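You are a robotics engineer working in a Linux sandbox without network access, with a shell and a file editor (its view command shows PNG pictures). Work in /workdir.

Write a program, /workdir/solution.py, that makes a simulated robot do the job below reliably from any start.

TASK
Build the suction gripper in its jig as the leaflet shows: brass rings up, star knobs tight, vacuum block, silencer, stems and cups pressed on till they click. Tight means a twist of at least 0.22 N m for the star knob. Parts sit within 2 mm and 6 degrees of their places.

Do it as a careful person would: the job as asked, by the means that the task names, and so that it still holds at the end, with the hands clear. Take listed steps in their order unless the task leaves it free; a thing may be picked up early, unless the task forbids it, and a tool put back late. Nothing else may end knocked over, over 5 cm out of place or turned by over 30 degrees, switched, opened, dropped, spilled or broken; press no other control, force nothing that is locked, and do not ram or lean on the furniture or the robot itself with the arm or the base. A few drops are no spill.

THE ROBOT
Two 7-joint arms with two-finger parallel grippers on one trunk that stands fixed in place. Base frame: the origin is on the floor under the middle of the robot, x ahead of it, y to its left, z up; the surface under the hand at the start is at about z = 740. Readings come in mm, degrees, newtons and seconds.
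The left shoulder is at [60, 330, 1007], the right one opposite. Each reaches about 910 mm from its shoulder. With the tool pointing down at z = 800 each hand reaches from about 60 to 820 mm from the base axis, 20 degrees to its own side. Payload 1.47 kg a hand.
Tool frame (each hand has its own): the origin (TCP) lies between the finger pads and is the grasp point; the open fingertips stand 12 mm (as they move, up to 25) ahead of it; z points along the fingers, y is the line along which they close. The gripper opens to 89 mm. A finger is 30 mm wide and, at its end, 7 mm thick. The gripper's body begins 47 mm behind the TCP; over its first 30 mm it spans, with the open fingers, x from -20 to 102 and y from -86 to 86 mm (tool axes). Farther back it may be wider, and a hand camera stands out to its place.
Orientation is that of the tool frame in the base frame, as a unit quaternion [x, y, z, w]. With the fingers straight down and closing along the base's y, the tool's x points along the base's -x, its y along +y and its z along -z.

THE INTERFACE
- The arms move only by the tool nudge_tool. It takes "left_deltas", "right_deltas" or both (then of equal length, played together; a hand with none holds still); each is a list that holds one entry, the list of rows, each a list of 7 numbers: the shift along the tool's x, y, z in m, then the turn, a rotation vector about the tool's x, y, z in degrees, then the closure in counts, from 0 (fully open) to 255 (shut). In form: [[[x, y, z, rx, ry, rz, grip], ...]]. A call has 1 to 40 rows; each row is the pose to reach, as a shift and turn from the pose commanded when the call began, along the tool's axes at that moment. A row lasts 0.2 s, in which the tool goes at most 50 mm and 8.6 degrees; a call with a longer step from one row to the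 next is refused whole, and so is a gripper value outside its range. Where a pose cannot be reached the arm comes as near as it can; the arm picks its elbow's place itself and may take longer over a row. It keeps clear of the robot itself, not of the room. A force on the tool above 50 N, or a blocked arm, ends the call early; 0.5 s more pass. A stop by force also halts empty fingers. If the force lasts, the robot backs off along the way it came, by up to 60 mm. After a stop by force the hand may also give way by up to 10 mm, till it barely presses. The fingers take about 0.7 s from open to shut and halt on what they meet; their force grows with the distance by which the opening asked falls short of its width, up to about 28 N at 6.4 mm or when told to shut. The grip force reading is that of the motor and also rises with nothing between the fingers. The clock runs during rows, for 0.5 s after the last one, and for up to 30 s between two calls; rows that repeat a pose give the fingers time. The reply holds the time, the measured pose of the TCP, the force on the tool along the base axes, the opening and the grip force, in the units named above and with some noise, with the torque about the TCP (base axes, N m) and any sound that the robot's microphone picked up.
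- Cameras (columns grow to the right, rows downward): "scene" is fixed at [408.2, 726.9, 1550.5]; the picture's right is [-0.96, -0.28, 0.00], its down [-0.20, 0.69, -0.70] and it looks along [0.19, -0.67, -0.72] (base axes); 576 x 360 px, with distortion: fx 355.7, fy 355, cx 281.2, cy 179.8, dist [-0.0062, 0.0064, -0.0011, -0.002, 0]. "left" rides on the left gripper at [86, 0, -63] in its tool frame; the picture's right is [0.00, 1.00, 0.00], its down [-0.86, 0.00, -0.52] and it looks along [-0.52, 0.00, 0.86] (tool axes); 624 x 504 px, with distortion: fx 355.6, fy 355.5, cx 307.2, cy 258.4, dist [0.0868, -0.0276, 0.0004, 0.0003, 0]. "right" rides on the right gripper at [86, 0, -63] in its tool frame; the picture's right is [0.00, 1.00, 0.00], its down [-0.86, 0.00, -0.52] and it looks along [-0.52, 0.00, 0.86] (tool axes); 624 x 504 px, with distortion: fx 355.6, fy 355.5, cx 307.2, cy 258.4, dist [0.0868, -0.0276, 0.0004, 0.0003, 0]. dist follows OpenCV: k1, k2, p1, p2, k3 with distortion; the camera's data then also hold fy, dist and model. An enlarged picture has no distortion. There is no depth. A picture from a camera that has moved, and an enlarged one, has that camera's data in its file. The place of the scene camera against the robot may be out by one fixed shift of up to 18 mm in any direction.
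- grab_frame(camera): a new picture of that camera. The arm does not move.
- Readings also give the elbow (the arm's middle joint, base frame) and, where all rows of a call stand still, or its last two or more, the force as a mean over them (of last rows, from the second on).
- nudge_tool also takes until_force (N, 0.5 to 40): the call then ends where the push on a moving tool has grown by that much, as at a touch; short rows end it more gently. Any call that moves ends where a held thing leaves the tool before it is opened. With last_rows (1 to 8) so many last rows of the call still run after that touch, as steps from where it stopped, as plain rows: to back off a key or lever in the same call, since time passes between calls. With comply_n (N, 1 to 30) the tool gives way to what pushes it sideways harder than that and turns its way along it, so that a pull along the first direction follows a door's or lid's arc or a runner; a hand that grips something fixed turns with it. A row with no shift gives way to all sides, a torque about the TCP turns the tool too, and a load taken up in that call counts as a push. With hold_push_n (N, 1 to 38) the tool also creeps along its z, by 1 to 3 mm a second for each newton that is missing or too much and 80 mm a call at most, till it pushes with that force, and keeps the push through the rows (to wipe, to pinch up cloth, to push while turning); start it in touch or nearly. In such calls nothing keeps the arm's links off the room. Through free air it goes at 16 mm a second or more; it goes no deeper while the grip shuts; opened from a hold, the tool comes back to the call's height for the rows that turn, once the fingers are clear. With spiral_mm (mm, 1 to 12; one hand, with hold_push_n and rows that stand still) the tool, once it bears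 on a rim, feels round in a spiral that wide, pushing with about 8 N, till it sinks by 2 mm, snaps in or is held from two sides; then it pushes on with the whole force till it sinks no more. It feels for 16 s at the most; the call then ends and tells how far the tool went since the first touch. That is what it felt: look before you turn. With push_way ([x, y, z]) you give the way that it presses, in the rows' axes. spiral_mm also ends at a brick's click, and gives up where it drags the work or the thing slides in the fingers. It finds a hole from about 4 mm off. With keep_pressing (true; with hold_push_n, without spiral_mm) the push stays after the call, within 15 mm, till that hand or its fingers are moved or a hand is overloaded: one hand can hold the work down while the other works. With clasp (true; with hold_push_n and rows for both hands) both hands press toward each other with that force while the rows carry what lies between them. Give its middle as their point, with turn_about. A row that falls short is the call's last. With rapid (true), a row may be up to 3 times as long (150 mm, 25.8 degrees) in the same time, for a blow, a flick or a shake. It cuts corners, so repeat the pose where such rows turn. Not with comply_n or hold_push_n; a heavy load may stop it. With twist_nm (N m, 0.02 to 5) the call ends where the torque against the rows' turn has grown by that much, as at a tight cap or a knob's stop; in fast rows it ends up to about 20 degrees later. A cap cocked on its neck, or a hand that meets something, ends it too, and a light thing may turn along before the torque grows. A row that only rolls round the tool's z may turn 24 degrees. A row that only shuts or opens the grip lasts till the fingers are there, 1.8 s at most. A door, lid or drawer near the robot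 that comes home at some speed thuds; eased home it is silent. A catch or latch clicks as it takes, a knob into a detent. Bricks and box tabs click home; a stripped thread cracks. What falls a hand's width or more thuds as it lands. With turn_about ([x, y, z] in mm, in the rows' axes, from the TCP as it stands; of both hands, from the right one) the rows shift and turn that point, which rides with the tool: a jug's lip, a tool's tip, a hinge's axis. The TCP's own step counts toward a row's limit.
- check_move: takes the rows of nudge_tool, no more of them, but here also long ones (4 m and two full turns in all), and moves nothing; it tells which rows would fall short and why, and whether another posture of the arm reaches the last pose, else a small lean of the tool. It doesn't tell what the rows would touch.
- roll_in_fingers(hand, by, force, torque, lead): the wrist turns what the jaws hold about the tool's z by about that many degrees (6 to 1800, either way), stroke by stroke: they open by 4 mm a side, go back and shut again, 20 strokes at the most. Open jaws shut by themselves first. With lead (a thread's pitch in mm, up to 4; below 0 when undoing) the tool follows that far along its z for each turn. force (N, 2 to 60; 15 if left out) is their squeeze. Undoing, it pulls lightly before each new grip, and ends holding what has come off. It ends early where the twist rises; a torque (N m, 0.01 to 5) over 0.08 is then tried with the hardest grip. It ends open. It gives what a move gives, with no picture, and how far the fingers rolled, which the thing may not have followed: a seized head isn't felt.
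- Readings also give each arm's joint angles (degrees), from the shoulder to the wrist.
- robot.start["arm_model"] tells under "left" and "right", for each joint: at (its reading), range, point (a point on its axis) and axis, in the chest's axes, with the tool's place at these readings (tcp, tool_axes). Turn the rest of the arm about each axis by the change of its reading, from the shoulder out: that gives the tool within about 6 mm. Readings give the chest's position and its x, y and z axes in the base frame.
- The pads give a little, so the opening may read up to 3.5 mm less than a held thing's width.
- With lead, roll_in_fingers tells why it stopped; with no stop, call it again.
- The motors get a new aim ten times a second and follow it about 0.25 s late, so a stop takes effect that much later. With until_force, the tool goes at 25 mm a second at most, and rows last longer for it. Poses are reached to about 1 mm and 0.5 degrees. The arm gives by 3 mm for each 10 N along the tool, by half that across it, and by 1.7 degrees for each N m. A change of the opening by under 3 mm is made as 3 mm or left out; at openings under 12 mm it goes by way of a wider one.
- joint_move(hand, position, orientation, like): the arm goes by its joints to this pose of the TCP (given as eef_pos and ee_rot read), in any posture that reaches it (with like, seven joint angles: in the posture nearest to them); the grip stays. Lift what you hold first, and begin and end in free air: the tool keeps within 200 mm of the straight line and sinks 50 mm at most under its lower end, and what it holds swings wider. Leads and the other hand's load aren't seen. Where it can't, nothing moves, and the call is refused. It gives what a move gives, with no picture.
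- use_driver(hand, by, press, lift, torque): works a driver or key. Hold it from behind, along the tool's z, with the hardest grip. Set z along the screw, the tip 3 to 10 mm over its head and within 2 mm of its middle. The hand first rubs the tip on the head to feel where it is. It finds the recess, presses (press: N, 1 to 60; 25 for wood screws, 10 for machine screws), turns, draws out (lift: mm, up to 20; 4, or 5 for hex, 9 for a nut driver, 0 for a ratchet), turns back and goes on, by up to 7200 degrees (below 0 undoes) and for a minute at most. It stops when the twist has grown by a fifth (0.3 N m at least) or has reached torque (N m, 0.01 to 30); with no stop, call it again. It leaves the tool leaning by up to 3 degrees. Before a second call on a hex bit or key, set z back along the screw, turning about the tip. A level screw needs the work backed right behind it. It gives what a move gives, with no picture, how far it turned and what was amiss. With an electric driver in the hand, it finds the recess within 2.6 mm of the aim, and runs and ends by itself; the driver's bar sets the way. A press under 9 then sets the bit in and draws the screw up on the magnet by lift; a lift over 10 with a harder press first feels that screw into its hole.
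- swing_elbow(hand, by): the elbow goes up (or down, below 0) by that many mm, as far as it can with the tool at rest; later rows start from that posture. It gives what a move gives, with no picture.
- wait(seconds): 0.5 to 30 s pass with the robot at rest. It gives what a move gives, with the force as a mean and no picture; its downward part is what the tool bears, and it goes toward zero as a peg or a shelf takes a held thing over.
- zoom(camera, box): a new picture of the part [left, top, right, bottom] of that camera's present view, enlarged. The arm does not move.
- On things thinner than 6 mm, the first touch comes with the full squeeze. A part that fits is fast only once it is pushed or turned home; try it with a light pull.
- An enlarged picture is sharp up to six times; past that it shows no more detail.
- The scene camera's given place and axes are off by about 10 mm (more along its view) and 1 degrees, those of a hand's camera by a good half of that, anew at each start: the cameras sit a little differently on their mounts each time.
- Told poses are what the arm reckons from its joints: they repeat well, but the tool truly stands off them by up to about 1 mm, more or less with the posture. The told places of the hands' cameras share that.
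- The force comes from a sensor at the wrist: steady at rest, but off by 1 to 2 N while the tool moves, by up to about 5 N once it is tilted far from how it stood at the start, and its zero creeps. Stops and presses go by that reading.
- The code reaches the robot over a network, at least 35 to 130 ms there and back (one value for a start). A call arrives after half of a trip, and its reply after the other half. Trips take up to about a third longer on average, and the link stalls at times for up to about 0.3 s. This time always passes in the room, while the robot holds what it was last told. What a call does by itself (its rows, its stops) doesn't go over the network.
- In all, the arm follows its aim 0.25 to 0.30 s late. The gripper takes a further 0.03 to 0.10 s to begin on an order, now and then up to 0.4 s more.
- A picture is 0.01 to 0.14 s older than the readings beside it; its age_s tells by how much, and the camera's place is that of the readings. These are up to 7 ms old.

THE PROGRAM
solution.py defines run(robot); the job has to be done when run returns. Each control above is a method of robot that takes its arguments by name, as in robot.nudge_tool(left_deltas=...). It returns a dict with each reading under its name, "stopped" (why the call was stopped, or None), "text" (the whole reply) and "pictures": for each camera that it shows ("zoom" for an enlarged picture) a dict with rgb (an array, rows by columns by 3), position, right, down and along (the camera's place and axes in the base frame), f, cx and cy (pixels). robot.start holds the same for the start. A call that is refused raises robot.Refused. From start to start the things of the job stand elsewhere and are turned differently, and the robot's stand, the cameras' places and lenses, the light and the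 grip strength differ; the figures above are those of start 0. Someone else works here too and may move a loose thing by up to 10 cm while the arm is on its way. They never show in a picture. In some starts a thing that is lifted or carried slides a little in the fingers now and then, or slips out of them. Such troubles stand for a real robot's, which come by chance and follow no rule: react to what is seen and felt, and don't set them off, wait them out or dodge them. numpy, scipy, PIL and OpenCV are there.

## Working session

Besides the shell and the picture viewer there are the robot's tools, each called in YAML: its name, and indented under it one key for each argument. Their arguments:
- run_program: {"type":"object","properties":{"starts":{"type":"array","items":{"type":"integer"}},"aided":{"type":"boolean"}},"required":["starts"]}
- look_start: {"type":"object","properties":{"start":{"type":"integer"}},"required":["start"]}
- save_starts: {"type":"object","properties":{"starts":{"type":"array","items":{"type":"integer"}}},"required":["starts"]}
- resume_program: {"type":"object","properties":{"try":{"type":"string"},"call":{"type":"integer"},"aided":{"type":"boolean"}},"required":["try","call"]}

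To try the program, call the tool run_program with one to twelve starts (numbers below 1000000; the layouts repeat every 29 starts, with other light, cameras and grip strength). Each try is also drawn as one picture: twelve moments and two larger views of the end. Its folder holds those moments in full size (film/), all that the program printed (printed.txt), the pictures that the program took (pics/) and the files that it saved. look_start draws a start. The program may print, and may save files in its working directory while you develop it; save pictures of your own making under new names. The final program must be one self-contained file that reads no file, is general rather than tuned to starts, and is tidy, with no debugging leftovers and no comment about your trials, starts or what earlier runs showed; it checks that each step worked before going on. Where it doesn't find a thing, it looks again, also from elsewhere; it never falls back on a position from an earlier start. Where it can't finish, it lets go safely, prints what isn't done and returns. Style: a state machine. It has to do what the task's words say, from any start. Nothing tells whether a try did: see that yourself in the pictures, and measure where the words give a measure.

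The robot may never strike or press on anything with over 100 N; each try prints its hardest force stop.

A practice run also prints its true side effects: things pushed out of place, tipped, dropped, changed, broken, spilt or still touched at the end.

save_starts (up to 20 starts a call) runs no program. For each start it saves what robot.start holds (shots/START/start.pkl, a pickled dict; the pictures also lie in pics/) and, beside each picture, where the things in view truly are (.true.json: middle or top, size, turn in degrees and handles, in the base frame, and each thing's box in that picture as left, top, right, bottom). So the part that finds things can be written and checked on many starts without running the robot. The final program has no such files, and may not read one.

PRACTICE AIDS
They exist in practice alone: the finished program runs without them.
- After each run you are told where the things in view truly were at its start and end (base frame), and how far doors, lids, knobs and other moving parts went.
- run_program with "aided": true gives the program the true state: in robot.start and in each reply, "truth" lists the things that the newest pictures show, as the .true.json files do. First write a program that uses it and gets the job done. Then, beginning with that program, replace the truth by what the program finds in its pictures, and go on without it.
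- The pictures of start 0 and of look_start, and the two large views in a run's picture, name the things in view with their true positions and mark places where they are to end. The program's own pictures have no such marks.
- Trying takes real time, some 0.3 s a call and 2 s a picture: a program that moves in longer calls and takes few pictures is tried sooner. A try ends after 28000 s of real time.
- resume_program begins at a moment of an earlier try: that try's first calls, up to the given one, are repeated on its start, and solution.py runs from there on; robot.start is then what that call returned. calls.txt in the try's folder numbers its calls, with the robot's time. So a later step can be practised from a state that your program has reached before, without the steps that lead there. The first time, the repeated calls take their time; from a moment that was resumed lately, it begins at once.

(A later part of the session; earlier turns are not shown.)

View /workdir/tmp/m.png

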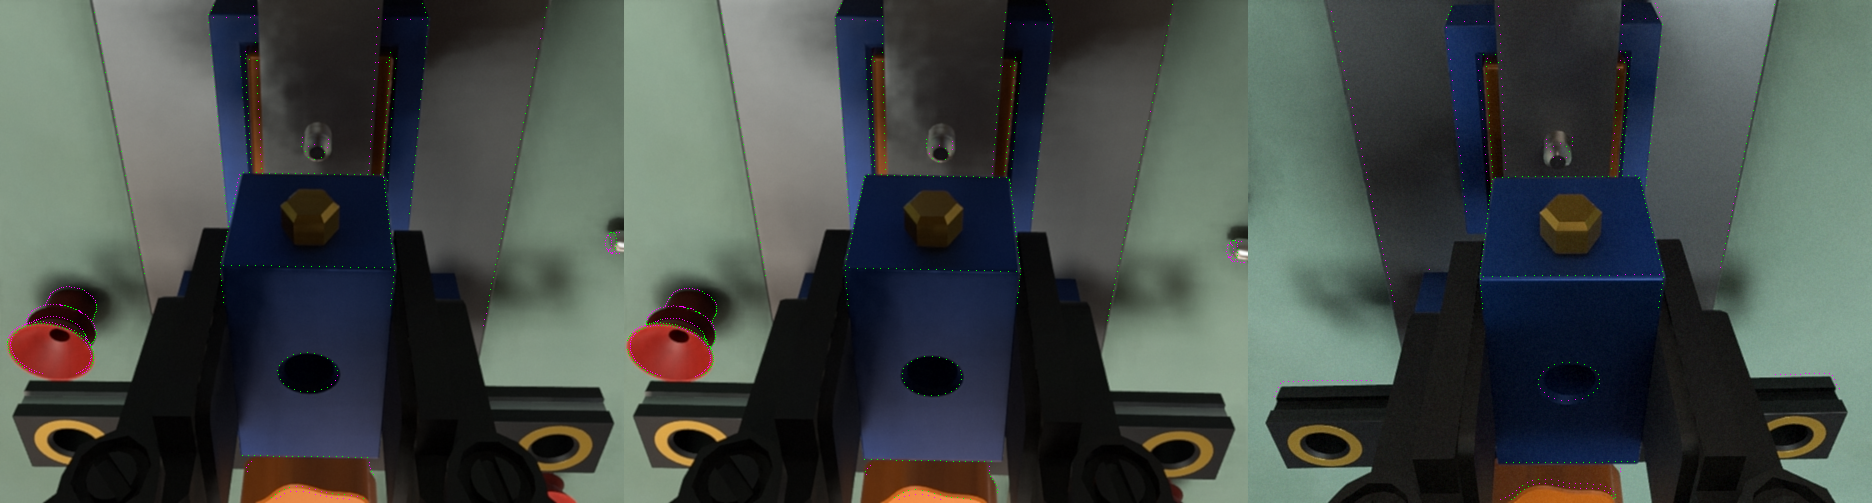

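```bash
cd /workdir; ls; cat mk.sh; cat tmp/res.py; cat tmp/x1.py; cat tmp/hook.py; wc -l src/*
```

```text
__pycache__
cl.sh
dg.sh
f.sh
lg.sh
log.txt
mk.sh
old
pics
runs
sh.sh
shots
solution.py
src
start0
tmp
tw.sh
#!/bin/bash
# mk.sh [extra files]: development build
cd /workdir && cat src/[a-z]_*.py tmp/hook.py "$@" > solution.py && python3 -m py_compile solution.py

# ---- resume helper
_KINDS={k.name:k for k in (JIG,RACK,BIN,LEAFLET,*PARTS)}
def restore(robot,f):
    d=_pk.load(open(f,'rb')); keep=Hand.view_of; Hand.view_of=lambda s,p:None
    robot.start['pictures']={'left':0,'right':0}; b=Builder(_Robot(robot)); Hand.view_of=keep; B=b.bench; B.mat=d['bench']['mat']
    for n,p,q in d['bench']['things']:
        t=Thing(_KINDS[n],p.copy(),q)
        if t.kind is JIG: B.jig=t
        elif t.kind in PARTS: B.loose.append(t)
        else: B.fixtures.append(t)
    for s,(p,fa,dn) in zip(B.seats,d['bench']['seats']):
        s.part=None if p is None else Thing(s.kind,p.copy()); s.fastened,s.done=fa,dn
    for h in b.hands:
        h.camera.correction,h.camera.mat,h.bias,h.parked=d['cams'][h.side]; h.read(robot.start); h.aim_fingers(h.opening)
    return b
def go_on(b,state,until):
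    for _ in range(MOST_STATES):
        if state is State.FINISH or (state is State.CHOOSE and until(b)): break
        try: state=getattr(b,state.name.lower())()
        except (Setback,b.robot.Refused) as t: b.trouble=t; state=State.RECOVER
def put(b,part,rest):
    "sabotage: lay the part in the given rest"
    P=b.planner; things=P.obstacles(part); up=part.kind.rests[rest][2,2]
    targets=[t for t in P.free_spots(part,things,part.centre) if abs(t[1][2,2]-up)<.05]
    for h in P.by_distance(part.centre):
        for take in P.takes(h,part,things):
            leave=next(P.leaves(h,part.kind,take,targets,things,False),None)
            if leave:
                b.carry=Carry(h,part,take,leave); go_on(b,State.PICK,lambda b:True)
                b.lost_at=b.bench.loose.pop().centre; go_on(b,State.SEARCH,lambda b:True)
                t=b.bench.loose[-1]; log('PUT',t.kind.name,'wanted %.2f got %.2f q %.2f'%(up,t.pose[2,2],t.quality),_near(t.kind,t.centre)); return t
    log('NO PUT')
def topple(b,part,rot,want=lambda take:True):
    "sabotage: let the part go turned by rot, as low as can be"
    P=b.planner; things=P.obstacles(part); kind=part.kind
    pts=grid(np.arange(480,660,30),np.arange(-450,451,30),[TABLE])
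    room=np.min([t.shape.distance(apply(inv(t.pose),pts+5*UP)) for t in things],axis=0); pts=pts[np.argsort(-room)[:25]]
    for h in P.by_distance(part.centre):
        for take in filter(want,P.takes(h,part,things)):
            grip=inv(part.pose)@take.pose; G=gripper_shape(round(take.opening))
            for pt,yaw,sp in itertools.product(pts,range(0,360,30),(0,180)):
                T=shift(*pt)@turn(z=yaw)@resting(rot@turn(z=sp),kind.shape,0); T=raised(T,4-min(headroom(kind.shape,T),headroom(G,T@grip)-4)); pose=T@grip
                if pose[2,2]>0.36: continue
                st=Stop(0,pose,raised(pose,50),raised(pose,50),take.width,take.span,T,take.opening)
                leave=next(P.workable(h,[st],things,lambda s:crowding(G,s.pose,things,6)+crowding(kind.shape,s.target,things,6)),None)
                if leave:
                    b.carry=Carry(h,part,take,leave); log('TOPPLE',pt,yaw,headroom(kind.shape,T))
                    if b.pick() is not State.SET_DOWN: return
                    b.travel(h,leave.before,leave.swivel); h.glide(pose,40,until_force=5); h.held=None; h.move_fingers(take.opening); h.glide(pose@shift(z=-35),40); h.step(z=60)
                    c=apply(T,kind.shape.centre)*[1,1,0]+750*UP
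                    stop,h=P.viewpoint(c,330); b.travel(h,stop.pose,stop.swivel); h.study(c,300)
                    t=min((t for t in _TRUTH[0] if t['name']==kind.name),key=lambda t:np.linalg.norm(np.array(t['centre'])-c)); log('PUT',_N[0]-1,t)
                    b.bench.fixtures.append(Thing(kind,shift(*t['centre'][:2],TABLE)@turn(z=t['yaw']))); return
    log('NO PUT')
def run(robot):
    b=restore(robot,'/workdir/runs/049_start52/s0209_choose.pkl')
    go_on(b,State.CHOOSE,lambda b:all(s.done for s in b.bench.seats[:5]))


# ---- development hooks (not part of the final program)
import pickle as _pk, time as _tm, sys as _sys, resource as _rs, traceback as _tb
np.set_printoptions(suppress=True,precision=1,linewidth=220)
_LOG=open('log.txt','w'); _N=[0]; _T0=_tm.time(); _NOW=[0]; _TRUTH=[[]]; _B=[None]; _PEAK=[0]; _CALLS=[0]
def log(*a): print(*a,file=_LOG,flush=True)
def _dump(B): return dict(mat=B.mat,things=[(t.kind.name,t.pose,t.quality) for t in B.things() if t not in B.built],seats=[(None if s.part is None else s.part.pose,s.fastened,s.done) for s in B.seats])
_vo=Hand.view_of
def _view_of(self,p):
    v=_vo(self,p); v.number=_N[0]
    ok,enc=cv2.imencode('.png',p['rgb'],[cv2.IMWRITE_PNG_COMPRESSION,2])
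    _pk.dump(dict(pic={k:x for k,x in p.items() if k!='rgb'},enc=enc,side=self.side,opening=self.opening,pose=self.pose,bias=self.bias.copy(),corr=self.camera.correction,mat=self.camera.mat,joints=self.joints,
        held=None if not self.held else (self.held.kind.name,self.held.offset),bench=None if _B[0] is None else _dump(_B[0].bench),truth=_TRUTH[0]),open(f'v{_N[0]:03d}.pkl','wb'))
    log('      view',_N[0],self.side,'zoom' if 'dist' not in p else ''); _N[0]+=1
    return v
Hand.view_of=_view_of
_rd=Hand.read
def _read(self,r,expected=None):
    _rd(self,r,expected); _NOW[0]=r['time_s']; _PEAK[0]=max(_PEAK[0],self.force[2])
    fr=_sys._getframe(1); names=[]
    while fr and len(names)<5:
        names.append(fr.f_code.co_name); fr=fr.f_back
    extra=[l for l in r['text'].split('\n') if not l.startswith(('time_s','left','right','chest','truth','stops so far'))]
    extra=' '.join(extra).replace("; the commanded pose now lies on the row's line, as far along as the tool got",'').replace('the force on the tool changed by as much as was asked','TOUCH')
    e='' if expected is None else f'err {(self.pose-expected)[:3,3]}'
    log('   ',r['time_s'],f'#{_CALLS[0]}',self.side[0],[n for n in names if n not in('follow','glide','step','jump')][0],self.pose[:3,3],e,'F',self.force,'T',self.twist,'op',self.opening,'J',self.joints.round().astype(int),extra)
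Hand.read=_read
def _near(kind,p):
    T=[t for t in _TRUTH[0] if t['name']==kind.name]
    if not T: return ''
    t=min(T,key=lambda t:np.linalg.norm(np.array(t['centre'])-p))
    return f"truth d {np.array(t['centre'])-p} tilt {t['tilt']}"
def _desc(c):
    t,l=c.take,c.leave
    return f"{c.part.kind.name} {c.hand.side[0]} at {c.part.centre.round()} q {c.part.quality:.2f} tilt {angle_between(t.pose[:3,2],-UP):.0f} w {t.span:.0f}/{t.opening:.0f} sw {t.swivel} cost {t.cost:.1f} least {t.least} -> {'seat' if c.seat else 'SPOT'} {l.target[:3,3].round()} tilt {angle_between(l.pose[:3,2],-UP):.0f} op {l.opening:.0f} sw {l.swivel} cost {l.cost:.1f}"
def _wrap_state(name):
    f=getattr(Builder,name)
    def g(self):
        _B[0]=self; c0=_tm.process_time()
        log(f'STATE {name} t={_NOW[0]} call {_CALLS[0]} real={_tm.time()-_T0:.0f} cpu={c0:.0f} rss={_rs.getrusage(0).ru_maxrss//1024}',_desc(self.carry) if name=='pick' else repr(self.trouble) if name=='recover' else '')
        _pk.dump(dict(bench=_dump(self.bench),cams={h.side:(h.camera.correction,h.camera.mat,h.bias,h.parked) for h in self.hands}),open(f's{_CALLS[0]:04d}_{name}.pkl','wb')) if name in('choose','search') else None
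        try: r=f(self)
        except (Setback,self.robot.Refused) as e: log('SETBACK',repr(e)); raise
        except Exception: log('CRASH',_tb.format_exc()); raise
        if name in('survey','search'): log('  FOUND',{k.name:self.bench.missing(k) for k in PARTS if self.bench.missing(k)},' '.join(f'{t.kind.name[-4:]}:{t.quality:.2f}' for t in self.bench.things()))
        if _CALLS[0]>CAP: log('CAPPED'); return State.FINISH
        if STOP and STOP(self,name,r): _pk.dump(_dump(self.bench),open('bench.pkl','wb')); return State.FINISH
        return r
    setattr(Builder,name,g)
for _s in State: _wrap_state(_s.name.lower())
_rh=Builder.regard_held
def _regard(self,hand,views):
    o=hand.held.offset; k=hand.held.kind
    try: _rh(self,hand,views)
    finally:
        n=hand.held.offset; t=Thing(k,views[0].tool@n)
        log('  HELD',k.name,'shift',apply(n,k.shape.centre)-apply(o,k.shape.centre),'turn',vector(n@inv(o))[3:],'q %.2f'%judge(t,views[1])[0],_near(k,t.centre))
Builder.regard_held=_regard
_rg=Builder.register
def _register(self,views,hiders=()):
    d=_rg(self,views,hiders); J=self.bench.jig.pose
    log('  DRIFT',vector(inv(J)@d@J).round(2).tolist(),'q %.2f'%judge(self.bench.jig,views[0],self.bench.things(self.bench.jig)+list(hiders))[0],'beam',vector(inv(J@self.bench.seats[0].pose)@self.bench.seats[0].part.pose) if self.bench.seats[0].part else '')
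    return d
Builder.register=_register
_mf=misfit
def misfit(pose,place,kind):
    r=_mf(pose,place,kind); log('  MISFIT',kind.name,np.array(r)); return r
_se=seated
def seated(*a):
    r=_se(*a); log('  SEATED q %.2f'%r.quality,_near(r.kind,r.centre)); return r
_cf=Bench.confirm
def _confirm(self,views,point,reach):
    b=[(t,t.centre) for t in self.loose]; _cf(self,views,point,reach)
    log('  CONFIRM',' | '.join(f"{t.kind.name} {'GONE' if t not in self.loose else ''} q {t.quality:.2f} moved {np.linalg.norm(t.centre-c):.1f} {_near(t.kind,t.centre)}" for t,c in b if t not in self.loose or np.linalg.norm(t.centre-c)>0))
Bench.confirm=_confirm
class _Robot:
    def __init__(s,r): s._r=r
    def __getattr__(s,n):
        a=getattr(s._r,n)
        if n in('start','Refused'): return a
        def f(**k):
            _CALLS[0]+=1
            try: r=a(**k)
            except s._r.Refused as e: log('    REFUSED',n,str(e)[:300]); raise
            t=r.get('truth')
            if t: _TRUTH[0]=t if isinstance(t,list) else t['things']
            return r
        return f
_si=Builder.sinks_in
def _sinks(hand,goal,depth):
    k=hand.held.kind.name; r=_si(hand,goal,depth); log('  SINK',k,r,'h %.1f'%(hand.pose-goal)[2,3] if r else '',(hand.pose-goal)[:2,3]); return r
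Builder.sinks_in=staticmethod(_sinks)
_bd=Hand.bear_down
def _bear(self,u,force,*a):
    n=_CALLS[0]; _PEAK[0]=0; _bd(self,u,force,*a); log('  BEAR limit',force,'peak %.0f'%(_PEAK[0]-u[2]),'calls',_CALLS[0]-n,'clicked',self.clicked)
Hand.bear_down=_bear
CAP=1300
STOP=None
def run(robot):
    Builder(_Robot(robot)).run()
   214 src/a_geom.py
   214 src/b_models.py
   659 src/c_vision.py
   219 src/d_arm.py
   156 src/e_bench.py
   466 src/f_plan.py
   495 src/g_task.py
  2423 total
```

```bash
cd /workdir; cat src/g_task.py
```

```text
# ------------------------------------------------------------------ the job

HOVER = 22.0
PROBE_RINGS = [[], *(sorted(circle(0, 0, 0, radius, 1.4)[0].tolist()) for radius in (1.4, 2.7))]
PRESS_LIMIT = 42.0
TIGHT, THREAD_PITCH, STROKE = 0.32, 1.25, 120
MOST_SETBACKS, MOST_SEARCHES, MOST_STATES = 40, 5, 400


class State(Enum):
    SURVEY = auto()
    CHOOSE = auto()
    SEARCH = auto()
    PICK = auto()
    HAND_OVER = auto()
    SET_DOWN = auto()
    INSERT = auto()
    INSPECT = auto()
    FASTEN = auto()
    REVIEW = auto()
    RECOVER = auto()
    FINISH = auto()


def overhead(x, y):
    """The tool pose that has the camera looking straight down on a point of the bench."""
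    return pointing((x, y, TABLE + 410), -UP, -Y) @ inv(MOUNT)


def misfit(pose, place, kind):
    """How far a part is from a place: sideways and upward in mm, and its lean and its turn in degrees."""
    offset = pose[:3, 3] - place[:3, 3]
    spin = abs(wrap(heading(pose[:, 0]) - heading(place[:, 0]), 180)) if kind.keyed else 0.0
    return np.hypot(*offset[:2]), offset[2], angle_between(pose[:3, 2], place[:3, 2]), spin


class Builder:
    """The state machine; each state has a method that does its work and returns the next state."""

    def __init__(self, robot):
        self.robot = robot
        self.hands = [Hand(robot, side) for side in ('right', 'left')]
        self.bench = Bench()
        self.planner = Planner(self.bench, self.hands)
        self.hand = self.hands[0]
        self.seat = self.carry = self.touch = self.outlook = self.lost_at = self.trouble = None
        self.setbacks = self.vain_searches = 0

    def run(self):
        work = {State.SURVEY: self.survey, State.SEARCH: self.search, State.CHOOSE: self.choose,
                State.PICK: self.pick, State.HAND_OVER: self.hand_over, State.SET_DOWN: self.set_down,
                State.INSERT: self.insert, State.INSPECT: self.inspect, State.FASTEN: self.fasten,
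                State.REVIEW: self.review, State.RECOVER: self.recover}
        state = State.SURVEY
        for _ in range(MOST_STATES):
            if state is State.FINISH:
                break
            try:
                state = work[state]()
            except (Setback, self.robot.Refused, ValueError) as trouble:
                self.trouble, self.setbacks = trouble, self.setbacks + 1
                state = State.RECOVER if self.setbacks < MOST_SETBACKS else State.FINISH
        self.finish()

    # -------------------------------------------------------------- getting about

    def travel(self, hand, pose, swivel=0.0):
        """Bring the hand to a pose in free air, with the other one out of its way."""
        for other in self.hands:
            if other is not hand and not other.parked:
                self.park(other)
        self.hand, hand.parked = hand, False
        self.drive(hand, pose, swivel)

    def park(self, hand):
        self.drive(hand, overhead(380, 560 * np.sign(SHOULDER[hand.side][1])), 0.0)
        hand.parked = True

    def drive(self, hand, pose, swivel):
        goal = solve_arm(hand.side, pose, swivel)[0][0]
        if np.abs(goal - hand.joints).max() < 25 and np.linalg.norm(vector(inv(hand.aim) @ pose)) < 8:
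            return
        legs, refusals = self.planner.route(hand, goal), 0
        while legs:
            if hand.jump(pose if len(legs) == 1 else arm_frames(hand.side, legs[0])[0], legs[0]):
                legs.pop(0)
            elif hand.stopped:
                raise Setback('the arm was stopped on its way')
            elif refusals == 3:
                raise Unreachable('the arm found no way')
            else:
                refusals += 1
                legs.insert(0, (hand.joints + legs[0]) / 2)

    def look_at(self, point, distance, size, used=()):
        """The hand that has gone to take pictures of a point, and these."""
        stop, hand = self.planner.viewpoint(point, distance, used)
        if stop is None:
            raise Unreachable('there is no place to look from')
        self.travel(hand, stop.pose, stop.swivel)
        return hand, hand.study(point, size)

    def register(self, views, hiders=()):
        """Tie the pictures to the jig; gives the move from the bench's frame to the one that the arm now tells."""
        bench, spread = self.bench, (1.5, 1.5, 1.5, 0.25, 0.25, 0.25)
        drift = fit([bench.jig, *bench.built], views[:1], spread, 3.0, [*hiders, *bench.loose])
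        for view in views:
            view.rebase(inv(drift))
        hiders = [Thing(t.kind, inv(drift) @ t.pose) for t in hiders]
        if bench.built:
            move = fit(bench.built, views, (1.0, 1.0, 0.001, 0.001, 0.001, 0.4), 2.5, [bench.jig, *hiders])
            for part in bench.built:
                part.pose = move @ part.pose
        return drift

    # -------------------------------------------------------------- finding things

    def find_jig(self):
        views = [hand.first_view for hand in self.hands]
        for point in ((550, 0), (550, -200), (450, 200), None):
            found = [jig for view in views
                     for jig in search(JIG, UPRIGHT, [view], [], lambda points: points[:, 0] > 200, tries=2)]
            jig = max(found, key=lambda t: t.quality, default=None)
            if jig and jig.quality > 0.3:
                return jig
            if point:
                self.travel(self.hand, overhead(*point))
                views = [self.hand.look()]
        raise Setback('the jig is not to be seen')

    def survey(self):
        """Calibrate both cameras on the jig, and map the bench from above."""
        bench, wide, overheads = self.bench, [], []
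        bench.jig, places = self.find_jig(), []
        middle = bench.jig.pose[:3, 3]
        for hand in self.hands:
            outward, side = unit((middle - SHOULDER[hand.side]) * [1, 1, 0]), np.sign(SHOULDER[hand.side][1])
            way, views = unit(0.27 * outward - UP), []
            for roll in (-135, -45, 45, 135):
                self.travel(hand, pointing(middle - 245 * way, way, outward) @ turn(z=roll))
                views.append(hand.look())
            for y in middle[1] + side * np.array([10, 225, 435]):
                self.travel(hand, overhead(middle[0] + 10, y))
                views.append(hand.look())
                overheads += [views[-1], *(hand.zoom(views[-1], (middle[0] + x, y, TABLE), 320) for x in (-100, 130))]
            hand.camera.correction = np.eye(4)
            places.append(calibrate(hand.camera, views[:5], bench.jig))
            if places[-1].quality < 0.6:
                raise Setback('the camera could not be calibrated on the jig')
            wide += views
        bench.jig.pose = places[0].pose @ small(vector(inv(places[0].pose) @ places[1].pose) / 2)
        bench.map_out(wide)
        bench.find(overheads)
        return State.SEARCH

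    def search(self):
        """Look for the missing parts: around the place where one was lost, and then all over the bench."""
        bench = self.bench
        start = bench.jig.centre if self.lost_at is None else self.lost_at
        low, high = bench.mat + [(100, 20), (40, -20)]
        points = grid(np.linspace(low[0], high[0], 3), np.linspace(low[1], high[1], 5), [TABLE])
        points = [start * [1, 1, 0] + TABLE * UP] * 2 + sorted(points, key=lambda p: np.linalg.norm(p - start))
        used = []
        for i, point in enumerate(points):
            if not any(map(bench.missing, PARTS)):
                break
            with suppress(Unreachable):
                hand, views = self.look_at(point, 360, 300, used if i < 2 or self.vain_searches else ())
                used = [-views[0].pose[:3, 2]]
                bench.confirm(views[1:], point, 200)
                for kind in filter(bench.missing, PARTS):
                    self.follow_up(hand, views, kind)
        if any(map(bench.missing, PARTS)):
            bench.mirages.clear()
        self.lost_at = None
        return State.CHOOSE

    def follow_up(self, hand, views, kind):
        """Enlarge the places where the pictures may show a missing part, and take in the best that do."""
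        bench, checked, found, radius = self.bench, [], [], kind.shape.radius
        for suspect in bench.suspects(kind, views, 4):
            if len(checked) < 5 and all(np.linalg.norm(suspect.centre - p) > min(radius, 45) for p in checked):
                checked.append(suspect.centre)
                close = hand.zoom(views[0], suspect.centre, 2 * radius + 30)
                options = [locate(suspect, [close], bench.things()), *bench.suspects(kind, [close], 1)]
                best = askew(max(options, key=lambda t: t.quality), close, bench.things())
                found.append(discounted(best, [close], bench.things()))
                bench.take_in(found, PLAIN)
                if not bench.missing(kind):
                    return
        bench.take_in(found, CERTAIN)

    def choose(self):
        """Take up the next step of the leaflet."""
        bench = self.bench
        self.seat = seat = next((seat for seat in bench.seats if not seat.done), None)
        if seat is None:
            return State.REVIEW
        if seat.part:
            return State.INSPECT
        if self.vain_searches > MOST_SEARCHES:
            return State.FINISH
        if not any(part.kind is seat.kind for part in bench.loose):
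            self.vain_searches += 1
            return State.SEARCH
        self.carry = (seat.kind is ARM and self.planner.clearing()) or self.planner.next_carry(seat)
        if self.carry:
            return State.PICK
        self.lost_at = next(part.centre for part in bench.loose if part.kind is seat.kind)
        bench.loose = [part for part in bench.loose if part.kind is not seat.kind]
        self.vain_searches += 1
        return State.SEARCH

    # -------------------------------------------------------------- carrying

    def pick(self):
        """Look at the part from close by, take it and lift it."""
        bench, hand, part, take = self.bench, self.carry.hand, self.carry.part, self.carry.take
        self.touch, self.lost_at = take.pose, part.centre
        self.travel(hand, take.before, take.swivel)
        hand.move_fingers(take.opening)
        bench.confirm(hand.study(part.centre, 2 * part.shape.radius + 40), part.centre, 90)
        if part not in bench.loose:
            return State.SEARCH
        move = part.pose @ inv(take.target)
        pose = move @ take.pose
        if np.linalg.norm(vector(inv(take.pose) @ pose)) > 8 or not self.planner.still_free(take, pose, part):
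            return State.CHOOSE
        bench.loose.remove(part)
        self.grasp(hand, take, pose, part)
        self.lost_at = None
        hand.step(*(take.after - take.pose)[:3, 3], speed=80)
        return State.INSERT if self.carry.seat else State.HAND_OVER if self.carry.sequel else State.SET_DOWN

    @staticmethod
    def grasp(hand, take, pose, part):
        """Go in along the fingers to the pose, and close them on the part."""
        hand.glide(pose @ shift(z=-55), 100)
        hand.glide(pose, 25, until_force=7)
        if np.linalg.norm(hand.pose[:3, 3] - pose[:3, 3]) > 4.5:
            raise Setback('the fingers met something on their way to the part')
        hand.move_fingers(part.kind.grip_opening)
        if not take.width - 3.5 < hand.opening < take.span + 2.5:
            raise Setback('the fingers did not close on the part as they should')
        slack = vector(inv(hand.pose) @ pose)
        hand.held = Held(part.kind, shift(slack[0], 0, slack[2]) @ inv(pose) @ part.pose, part.kind.grip_opening + 1.2)

    def hand_over(self):
        """Hold the part up, and let the other hand take it."""
        giver, offer, taker, catch = self.hand, self.carry.leave, self.carry.sequel.hand, self.carry.sequel.take
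        self.touch, kind = offer.pose, giver.held.kind
        self.travel(giver, offer.pose, offer.swivel)
        taker.parked = False
        self.drive(taker, catch.before, catch.swivel)
        taker.move_fingers(catch.opening)
        self.regard_held(giver, giver.study(apply(offer.target, kind.shape.centre), 2 * kind.shape.radius))
        part = Thing(kind, giver.pose @ giver.held.offset)
        try:
            self.grasp(taker, catch, part.pose @ inv(catch.target) @ catch.pose, part)
        except Setback:
            taker.move_fingers(catch.opening)
            taker.glide(catch.before)
            raise
        self.hand, self.carry, giver.held = taker, self.carry.sequel, None
        giver.move_fingers(offer.opening)
        giver.glide(offer.after, 100)
        return State.INSERT

    def regard_held(self, hand, views):
        """Measure how the part now sits between the fingers."""
        held, tool = hand.held, views[0].tool
        squash = np.diag([1, min(1, hand.opening / CUP.pinches[0].width) if held.kind is CUP else 1, 1, 1])
        part = Thing(held.kind, tool @ squash @ held.offset)
        seen = in_fingers(part, views)
        if seen.quality < 0.35:
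            raise Setback('the part does not sit in the fingers as it should')
        held.offset = inv(tool) @ seen.pose @ inv(part.pose) @ tool @ held.offset

    def tool_for(self, hand, place):
        """The tool pose nearest to the present one that has the held part at a place, or an equal one."""
        now = hand.aim @ hand.held.offset
        spin = vector(inv(place) @ now)[5]
        return place @ turn(z=180 * round(spin / 180) if hand.held.kind.keyed else spin) @ inv(hand.held.offset)

    def let_go(self, hand, opening):
        hand.held = None
        hand.move_fingers(opening)
        hand.step(z=LIFT, speed=100)

    def set_down(self):
        """Lay the held part on a free spot; one that is given up for lost is then searched for afresh."""
        hand, leave = self.hand, self.carry.leave
        self.touch, kind = leave.pose, hand.held.kind
        self.travel(hand, leave.before, leave.swivel)
        hand.glide(raised(leave.pose, 15), 100)
        hand.glide(raised(leave.pose, -9), 15, until_force=3)
        self.let_go(hand, leave.opening)
        if self.lost_at is not None:
            return State.SEARCH
        self.planner.laid.append(landed(kind, leave.target))
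        self.bench.loose.append(self.planner.laid[-1])
        return State.CHOOSE

    def line_up(self, hand, seat):
        """The tool pose that brings the held part into its seat, from a look at both."""
        bench, kind = self.bench, seat.kind
        part = Thing(kind, hand.pose @ hand.held.offset)
        mouth = bench.place_of(seat)[:3, 3] + kind.entry * UP
        views = hand.study((mouth + part.centre) / 2, 2 * min(kind.shape.radius, 60) + 45)
        self.regard_held(hand, views)
        drift = self.register(views, [Thing(kind, hand.pose @ hand.held.offset)])
        if not bench.verify(views[0], (BEAM, ARM), [Thing(kind, views[0].tool @ hand.held.offset)]):
            raise Setback('a part has left its seat')
        if seat.parent:
            parent, lean = seat.parent.part, 1.5 if seat.parent.kind is STEM else 0.001
            hiders = [Thing(kind, views[0].tool @ hand.held.offset), *bench.things(parent)]
            parent.pose = fit([parent], views, (0.7, 0.7, 0.001, lean, lean, 0.3), 1.5, hiders) @ parent.pose
        return self.tool_for(hand, drift @ raised(bench.place_of(seat), kind.proud))

    def insert(self):
        """Lower the held part into its seat, by eye and then by feel, and let it go."""
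        hand, seat, leave = self.hand, self.seat, self.carry.leave
        self.touch, goal, depth = leave.pose, leave.pose, seat.kind.entry - seat.kind.proud
        self.travel(hand, leave.before, leave.swivel)
        hand.clicked = False
        for ring in PROBE_RINGS:
            for _ in range(3):
                hand.glide(raised(goal, depth + HOVER), 80)
                goal, before = self.line_up(hand, seat), goal
                if np.linalg.norm(vector(inv(before) @ goal)) < 4:
                    break
            if any(self.sinks_in(hand, shift(*probe) @ goal, depth) for probe in [(0, 0, 0), *ring]):
                self.expect_in_seat(fastened=hand.clicked)
                self.let_go(hand, leave.opening)
                return State.INSPECT
        raise Setback('the part does not go into its seat')

    def expect_in_seat(self, fastened):
        """Note that the part should now stand in its seat; the inspection tells whether it does."""
        seat = self.seat
        seat.part = Thing(seat.kind, raised(self.bench.place_of(seat), seat.kind.proud))
        seat.fastened = fastened or not seat.kind.proud

    @staticmethod
    def sinks_in(hand, goal, depth):
        """Lower the held part from `depth` over the goal till it touches; one that stays out is lifted again."""
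        hand.glide(raised(goal, depth + 3), 60)
        unloaded = hand.force
        hand.glide(raised(goal, -1.5), 12, until_force=4)
        if 1.7 < (hand.pose - goal)[2, 3] < depth - 3:
            hand.bear_down(unloaded, 8, (hand.pose - goal)[2, 3])
        if (hand.pose - goal)[2, 3] < min(depth / 2 + 0.2, 4):
            return True
        hand.glide(raised(goal, depth + 3), 30)
        return False

    # -------------------------------------------------------------- fastening and checking

    def inspect(self):
        """See from above whether the part stands in its seat; one that is home there stands level from then on."""
        bench, seat = self.bench, self.seat
        part, kind = seat.part, seat.kind
        stop, hand = self.planner.from_above(apply(part.pose, kind.top * UP), kind.work_opening, part)
        if stop is None:
            raise Setback('there is no room over the part')
        self.travel(hand, stop.before, stop.swivel)
        hand.move_fingers(kind.work_opening)
        views = hand.study(part.centre, 2 * kind.shape.radius + 30)
        seat.part = None
        drift = self.register(views, [part])
        place, others = bench.place_of(seat), bench.things()
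        seen = seated(part, views, others)
        seen = brass_up(seen, views[-1], others) if kind is ARM else seen
        aside, above, lean, spin = misfit(seen.pose, place, kind)
        found = seen.quality > (CERTAIN if kind is STEM else LIKELY)
        if not found or aside > 2.5 or above > kind.proud + 4 or lean > 8 or spin > 5:
            if any(other.parent is seat and other.kind.proud and other.fastened for other in bench.seats):
                return State.FINISH
            if found:
                bench.loose.append(seen)
                return State.CHOOSE
            self.lost_at = part.centre
            return State.SEARCH
        seat.part = seen
        self.outlook = stop.before
        self.touch = shift(*apply(drift @ seen.pose, kind.top * UP) - apply(part.pose, kind.top * UP)) @ stop.pose
        if not seat.fastened or above >= 2:
            return State.FASTEN
        seat.done = True
        seen.pose = shift(*seen.centre[:2], place[2, 3]) @ turn(z=heading(seen.pose[:, 0]))
        return State.CHOOSE

    def fasten(self):
        """Screw a knob tight, or press a part on till it clicks."""
        hand, seat = self.hand, self.seat
        seat.tries += 1
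        if seat.tries > 4:
            return State.FINISH
        seat.fastened = self.screw(hand, self.touch) if seat.kind is KNOB else self.press(hand, self.touch)
        if seat.fastened:
            seat.part.pose[2, 3] = self.bench.place_of(seat)[2, 3]
        hand.glide(raised(self.touch, 25), 100)
        hand.glide(self.outlook, 100)
        return State.INSPECT

    def screw(self, hand, pose):
        """Run the knob down its thread, and then tighten it."""
        hand.glide(raised(pose, 20), 100)
        if not hand.glide(pose, 25, until_force=7):
            raise Setback('the fingers met something on their way to the knob')
        way = np.clip(self.seat.part.pose[2, 3] - self.bench.place_of(self.seat)[2, 3], 0.2, KNOB.proud)
        calls = int(np.ceil(way / THREAD_PITCH / 2))
        for _ in range(calls):
            hand.read(self.robot.roll_in_fingers(hand=hand.side, by=360 * way / THREAD_PITCH / calls, force=30,
                                                 torque=TIGHT, lead=THREAD_PITCH))
            snug = 'rose to the torque' in hand.text
            hand.aim_fingers(hand.opening)
            hand.glide(pointing((*pose[:2, 3], max(hand.pose[2, 3], pose[2, 3] - way - 1)), -UP, hand.pose[:3, 0]))
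            if snug:
                break
        return any(self.tighten(hand) for _ in range(4))

    @staticmethod
    def tighten(hand):
        """One slow stroke on the knob's flats, in steps; says whether the twist, read at rest, came to TIGHT."""
        hand.glide(hand.aim @ turn(z=-STROKE))
        unloaded, turned = hand.twist, 0
        hand.move_fingers(0)
        gripped = hand.opening > KNOB.pinches[0].width - 6
        while gripped and turned < STROKE and hand.twist - unloaded < TIGHT:
            step = 6 if hand.twist - unloaded < TIGHT / 4 else 2
            hand.glide(hand.aim @ turn(z=step))
            turned += step
        tight = hand.twist - unloaded >= TIGHT
        hand.move_fingers(KNOB.work_opening + 3)
        return tight

    def press(self, hand, pose):
        hand.glide(raised(pose, 5), 80)
        unloaded = hand.force
        hand.glide(raised(pose, -5), 10, until_force=3)
        hand.bear_down(unloaded, PRESS_LIMIT, 14, self.bench.brace_for(self.seat))
        hand.step(z=8, speed=30)
        return hand.clicked

    def review(self):
        """Look the finished gripper over; a part that no longer shows in its seat is taken up again."""
        bench = self.bench
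        _, views = self.look_at(bench.jig.centre + 50 * UP, 330, 240)
        self.register(views)
        return State.FINISH if bench.verify(views[1], PARTS) else State.CHOOSE

    # -------------------------------------------------------------- when something goes wrong

    def recover(self):
        """Get the hand free and empty, and go on from what the cameras then show."""
        hand, bench = self.hand, self.bench
        if self.touch is not None and not isinstance(self.trouble, Dropped):
            self.planner.failed.append(self.touch)
        self.touch = None
        if isinstance(self.trouble, Dropped) and hand.held:
            part, hand.held = Thing(hand.held.kind, hand.pose @ hand.held.offset), None
            self.lost_at = part.centre
            if self.carry.seat and misfit(part.pose, bench.place_of(self.seat), part.kind)[0] < 12:
                self.expect_in_seat(fastened=False)
        if not hand.held:
            hand.move_fingers(min(hand.opening + 12, FULL_OPENING))
        if hand.pose[2, 3] < TABLE + 180:
            hand.step(z=40, speed=60)
        if not hand.held:
            return State.SURVEY if bench.mat is None else State.SEARCH
        self.carry = self.planner.unloading(hand)
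        if self.carry is None:
            return State.FINISH
        self.lost_at = apply(self.carry.leave.target, hand.held.kind.shape.centre)
        return State.SET_DOWN

    def finish(self):
        """Let go safely, draw back and tell what is left undone."""
        for hand in self.hands:
            try:
                if hand.held:
                    hand.glide(shift(z=TABLE + 25 - hand.pose[2, 3]) @ hand.aim, 25, until_force=4)
                    self.let_go(hand, FULL_OPENING)
                self.park(hand)
            except (Setback, self.robot.Refused) as trouble:
                print(f'The {hand.side} hand could not draw back: {trouble}')
        undone = [seat.kind.name for seat in self.bench.seats if not seat.done]
        print('Not done: ' + ', '.join(undone) if undone else 'The suction gripper is built.')


def run(robot):
    Builder(robot).run()
```

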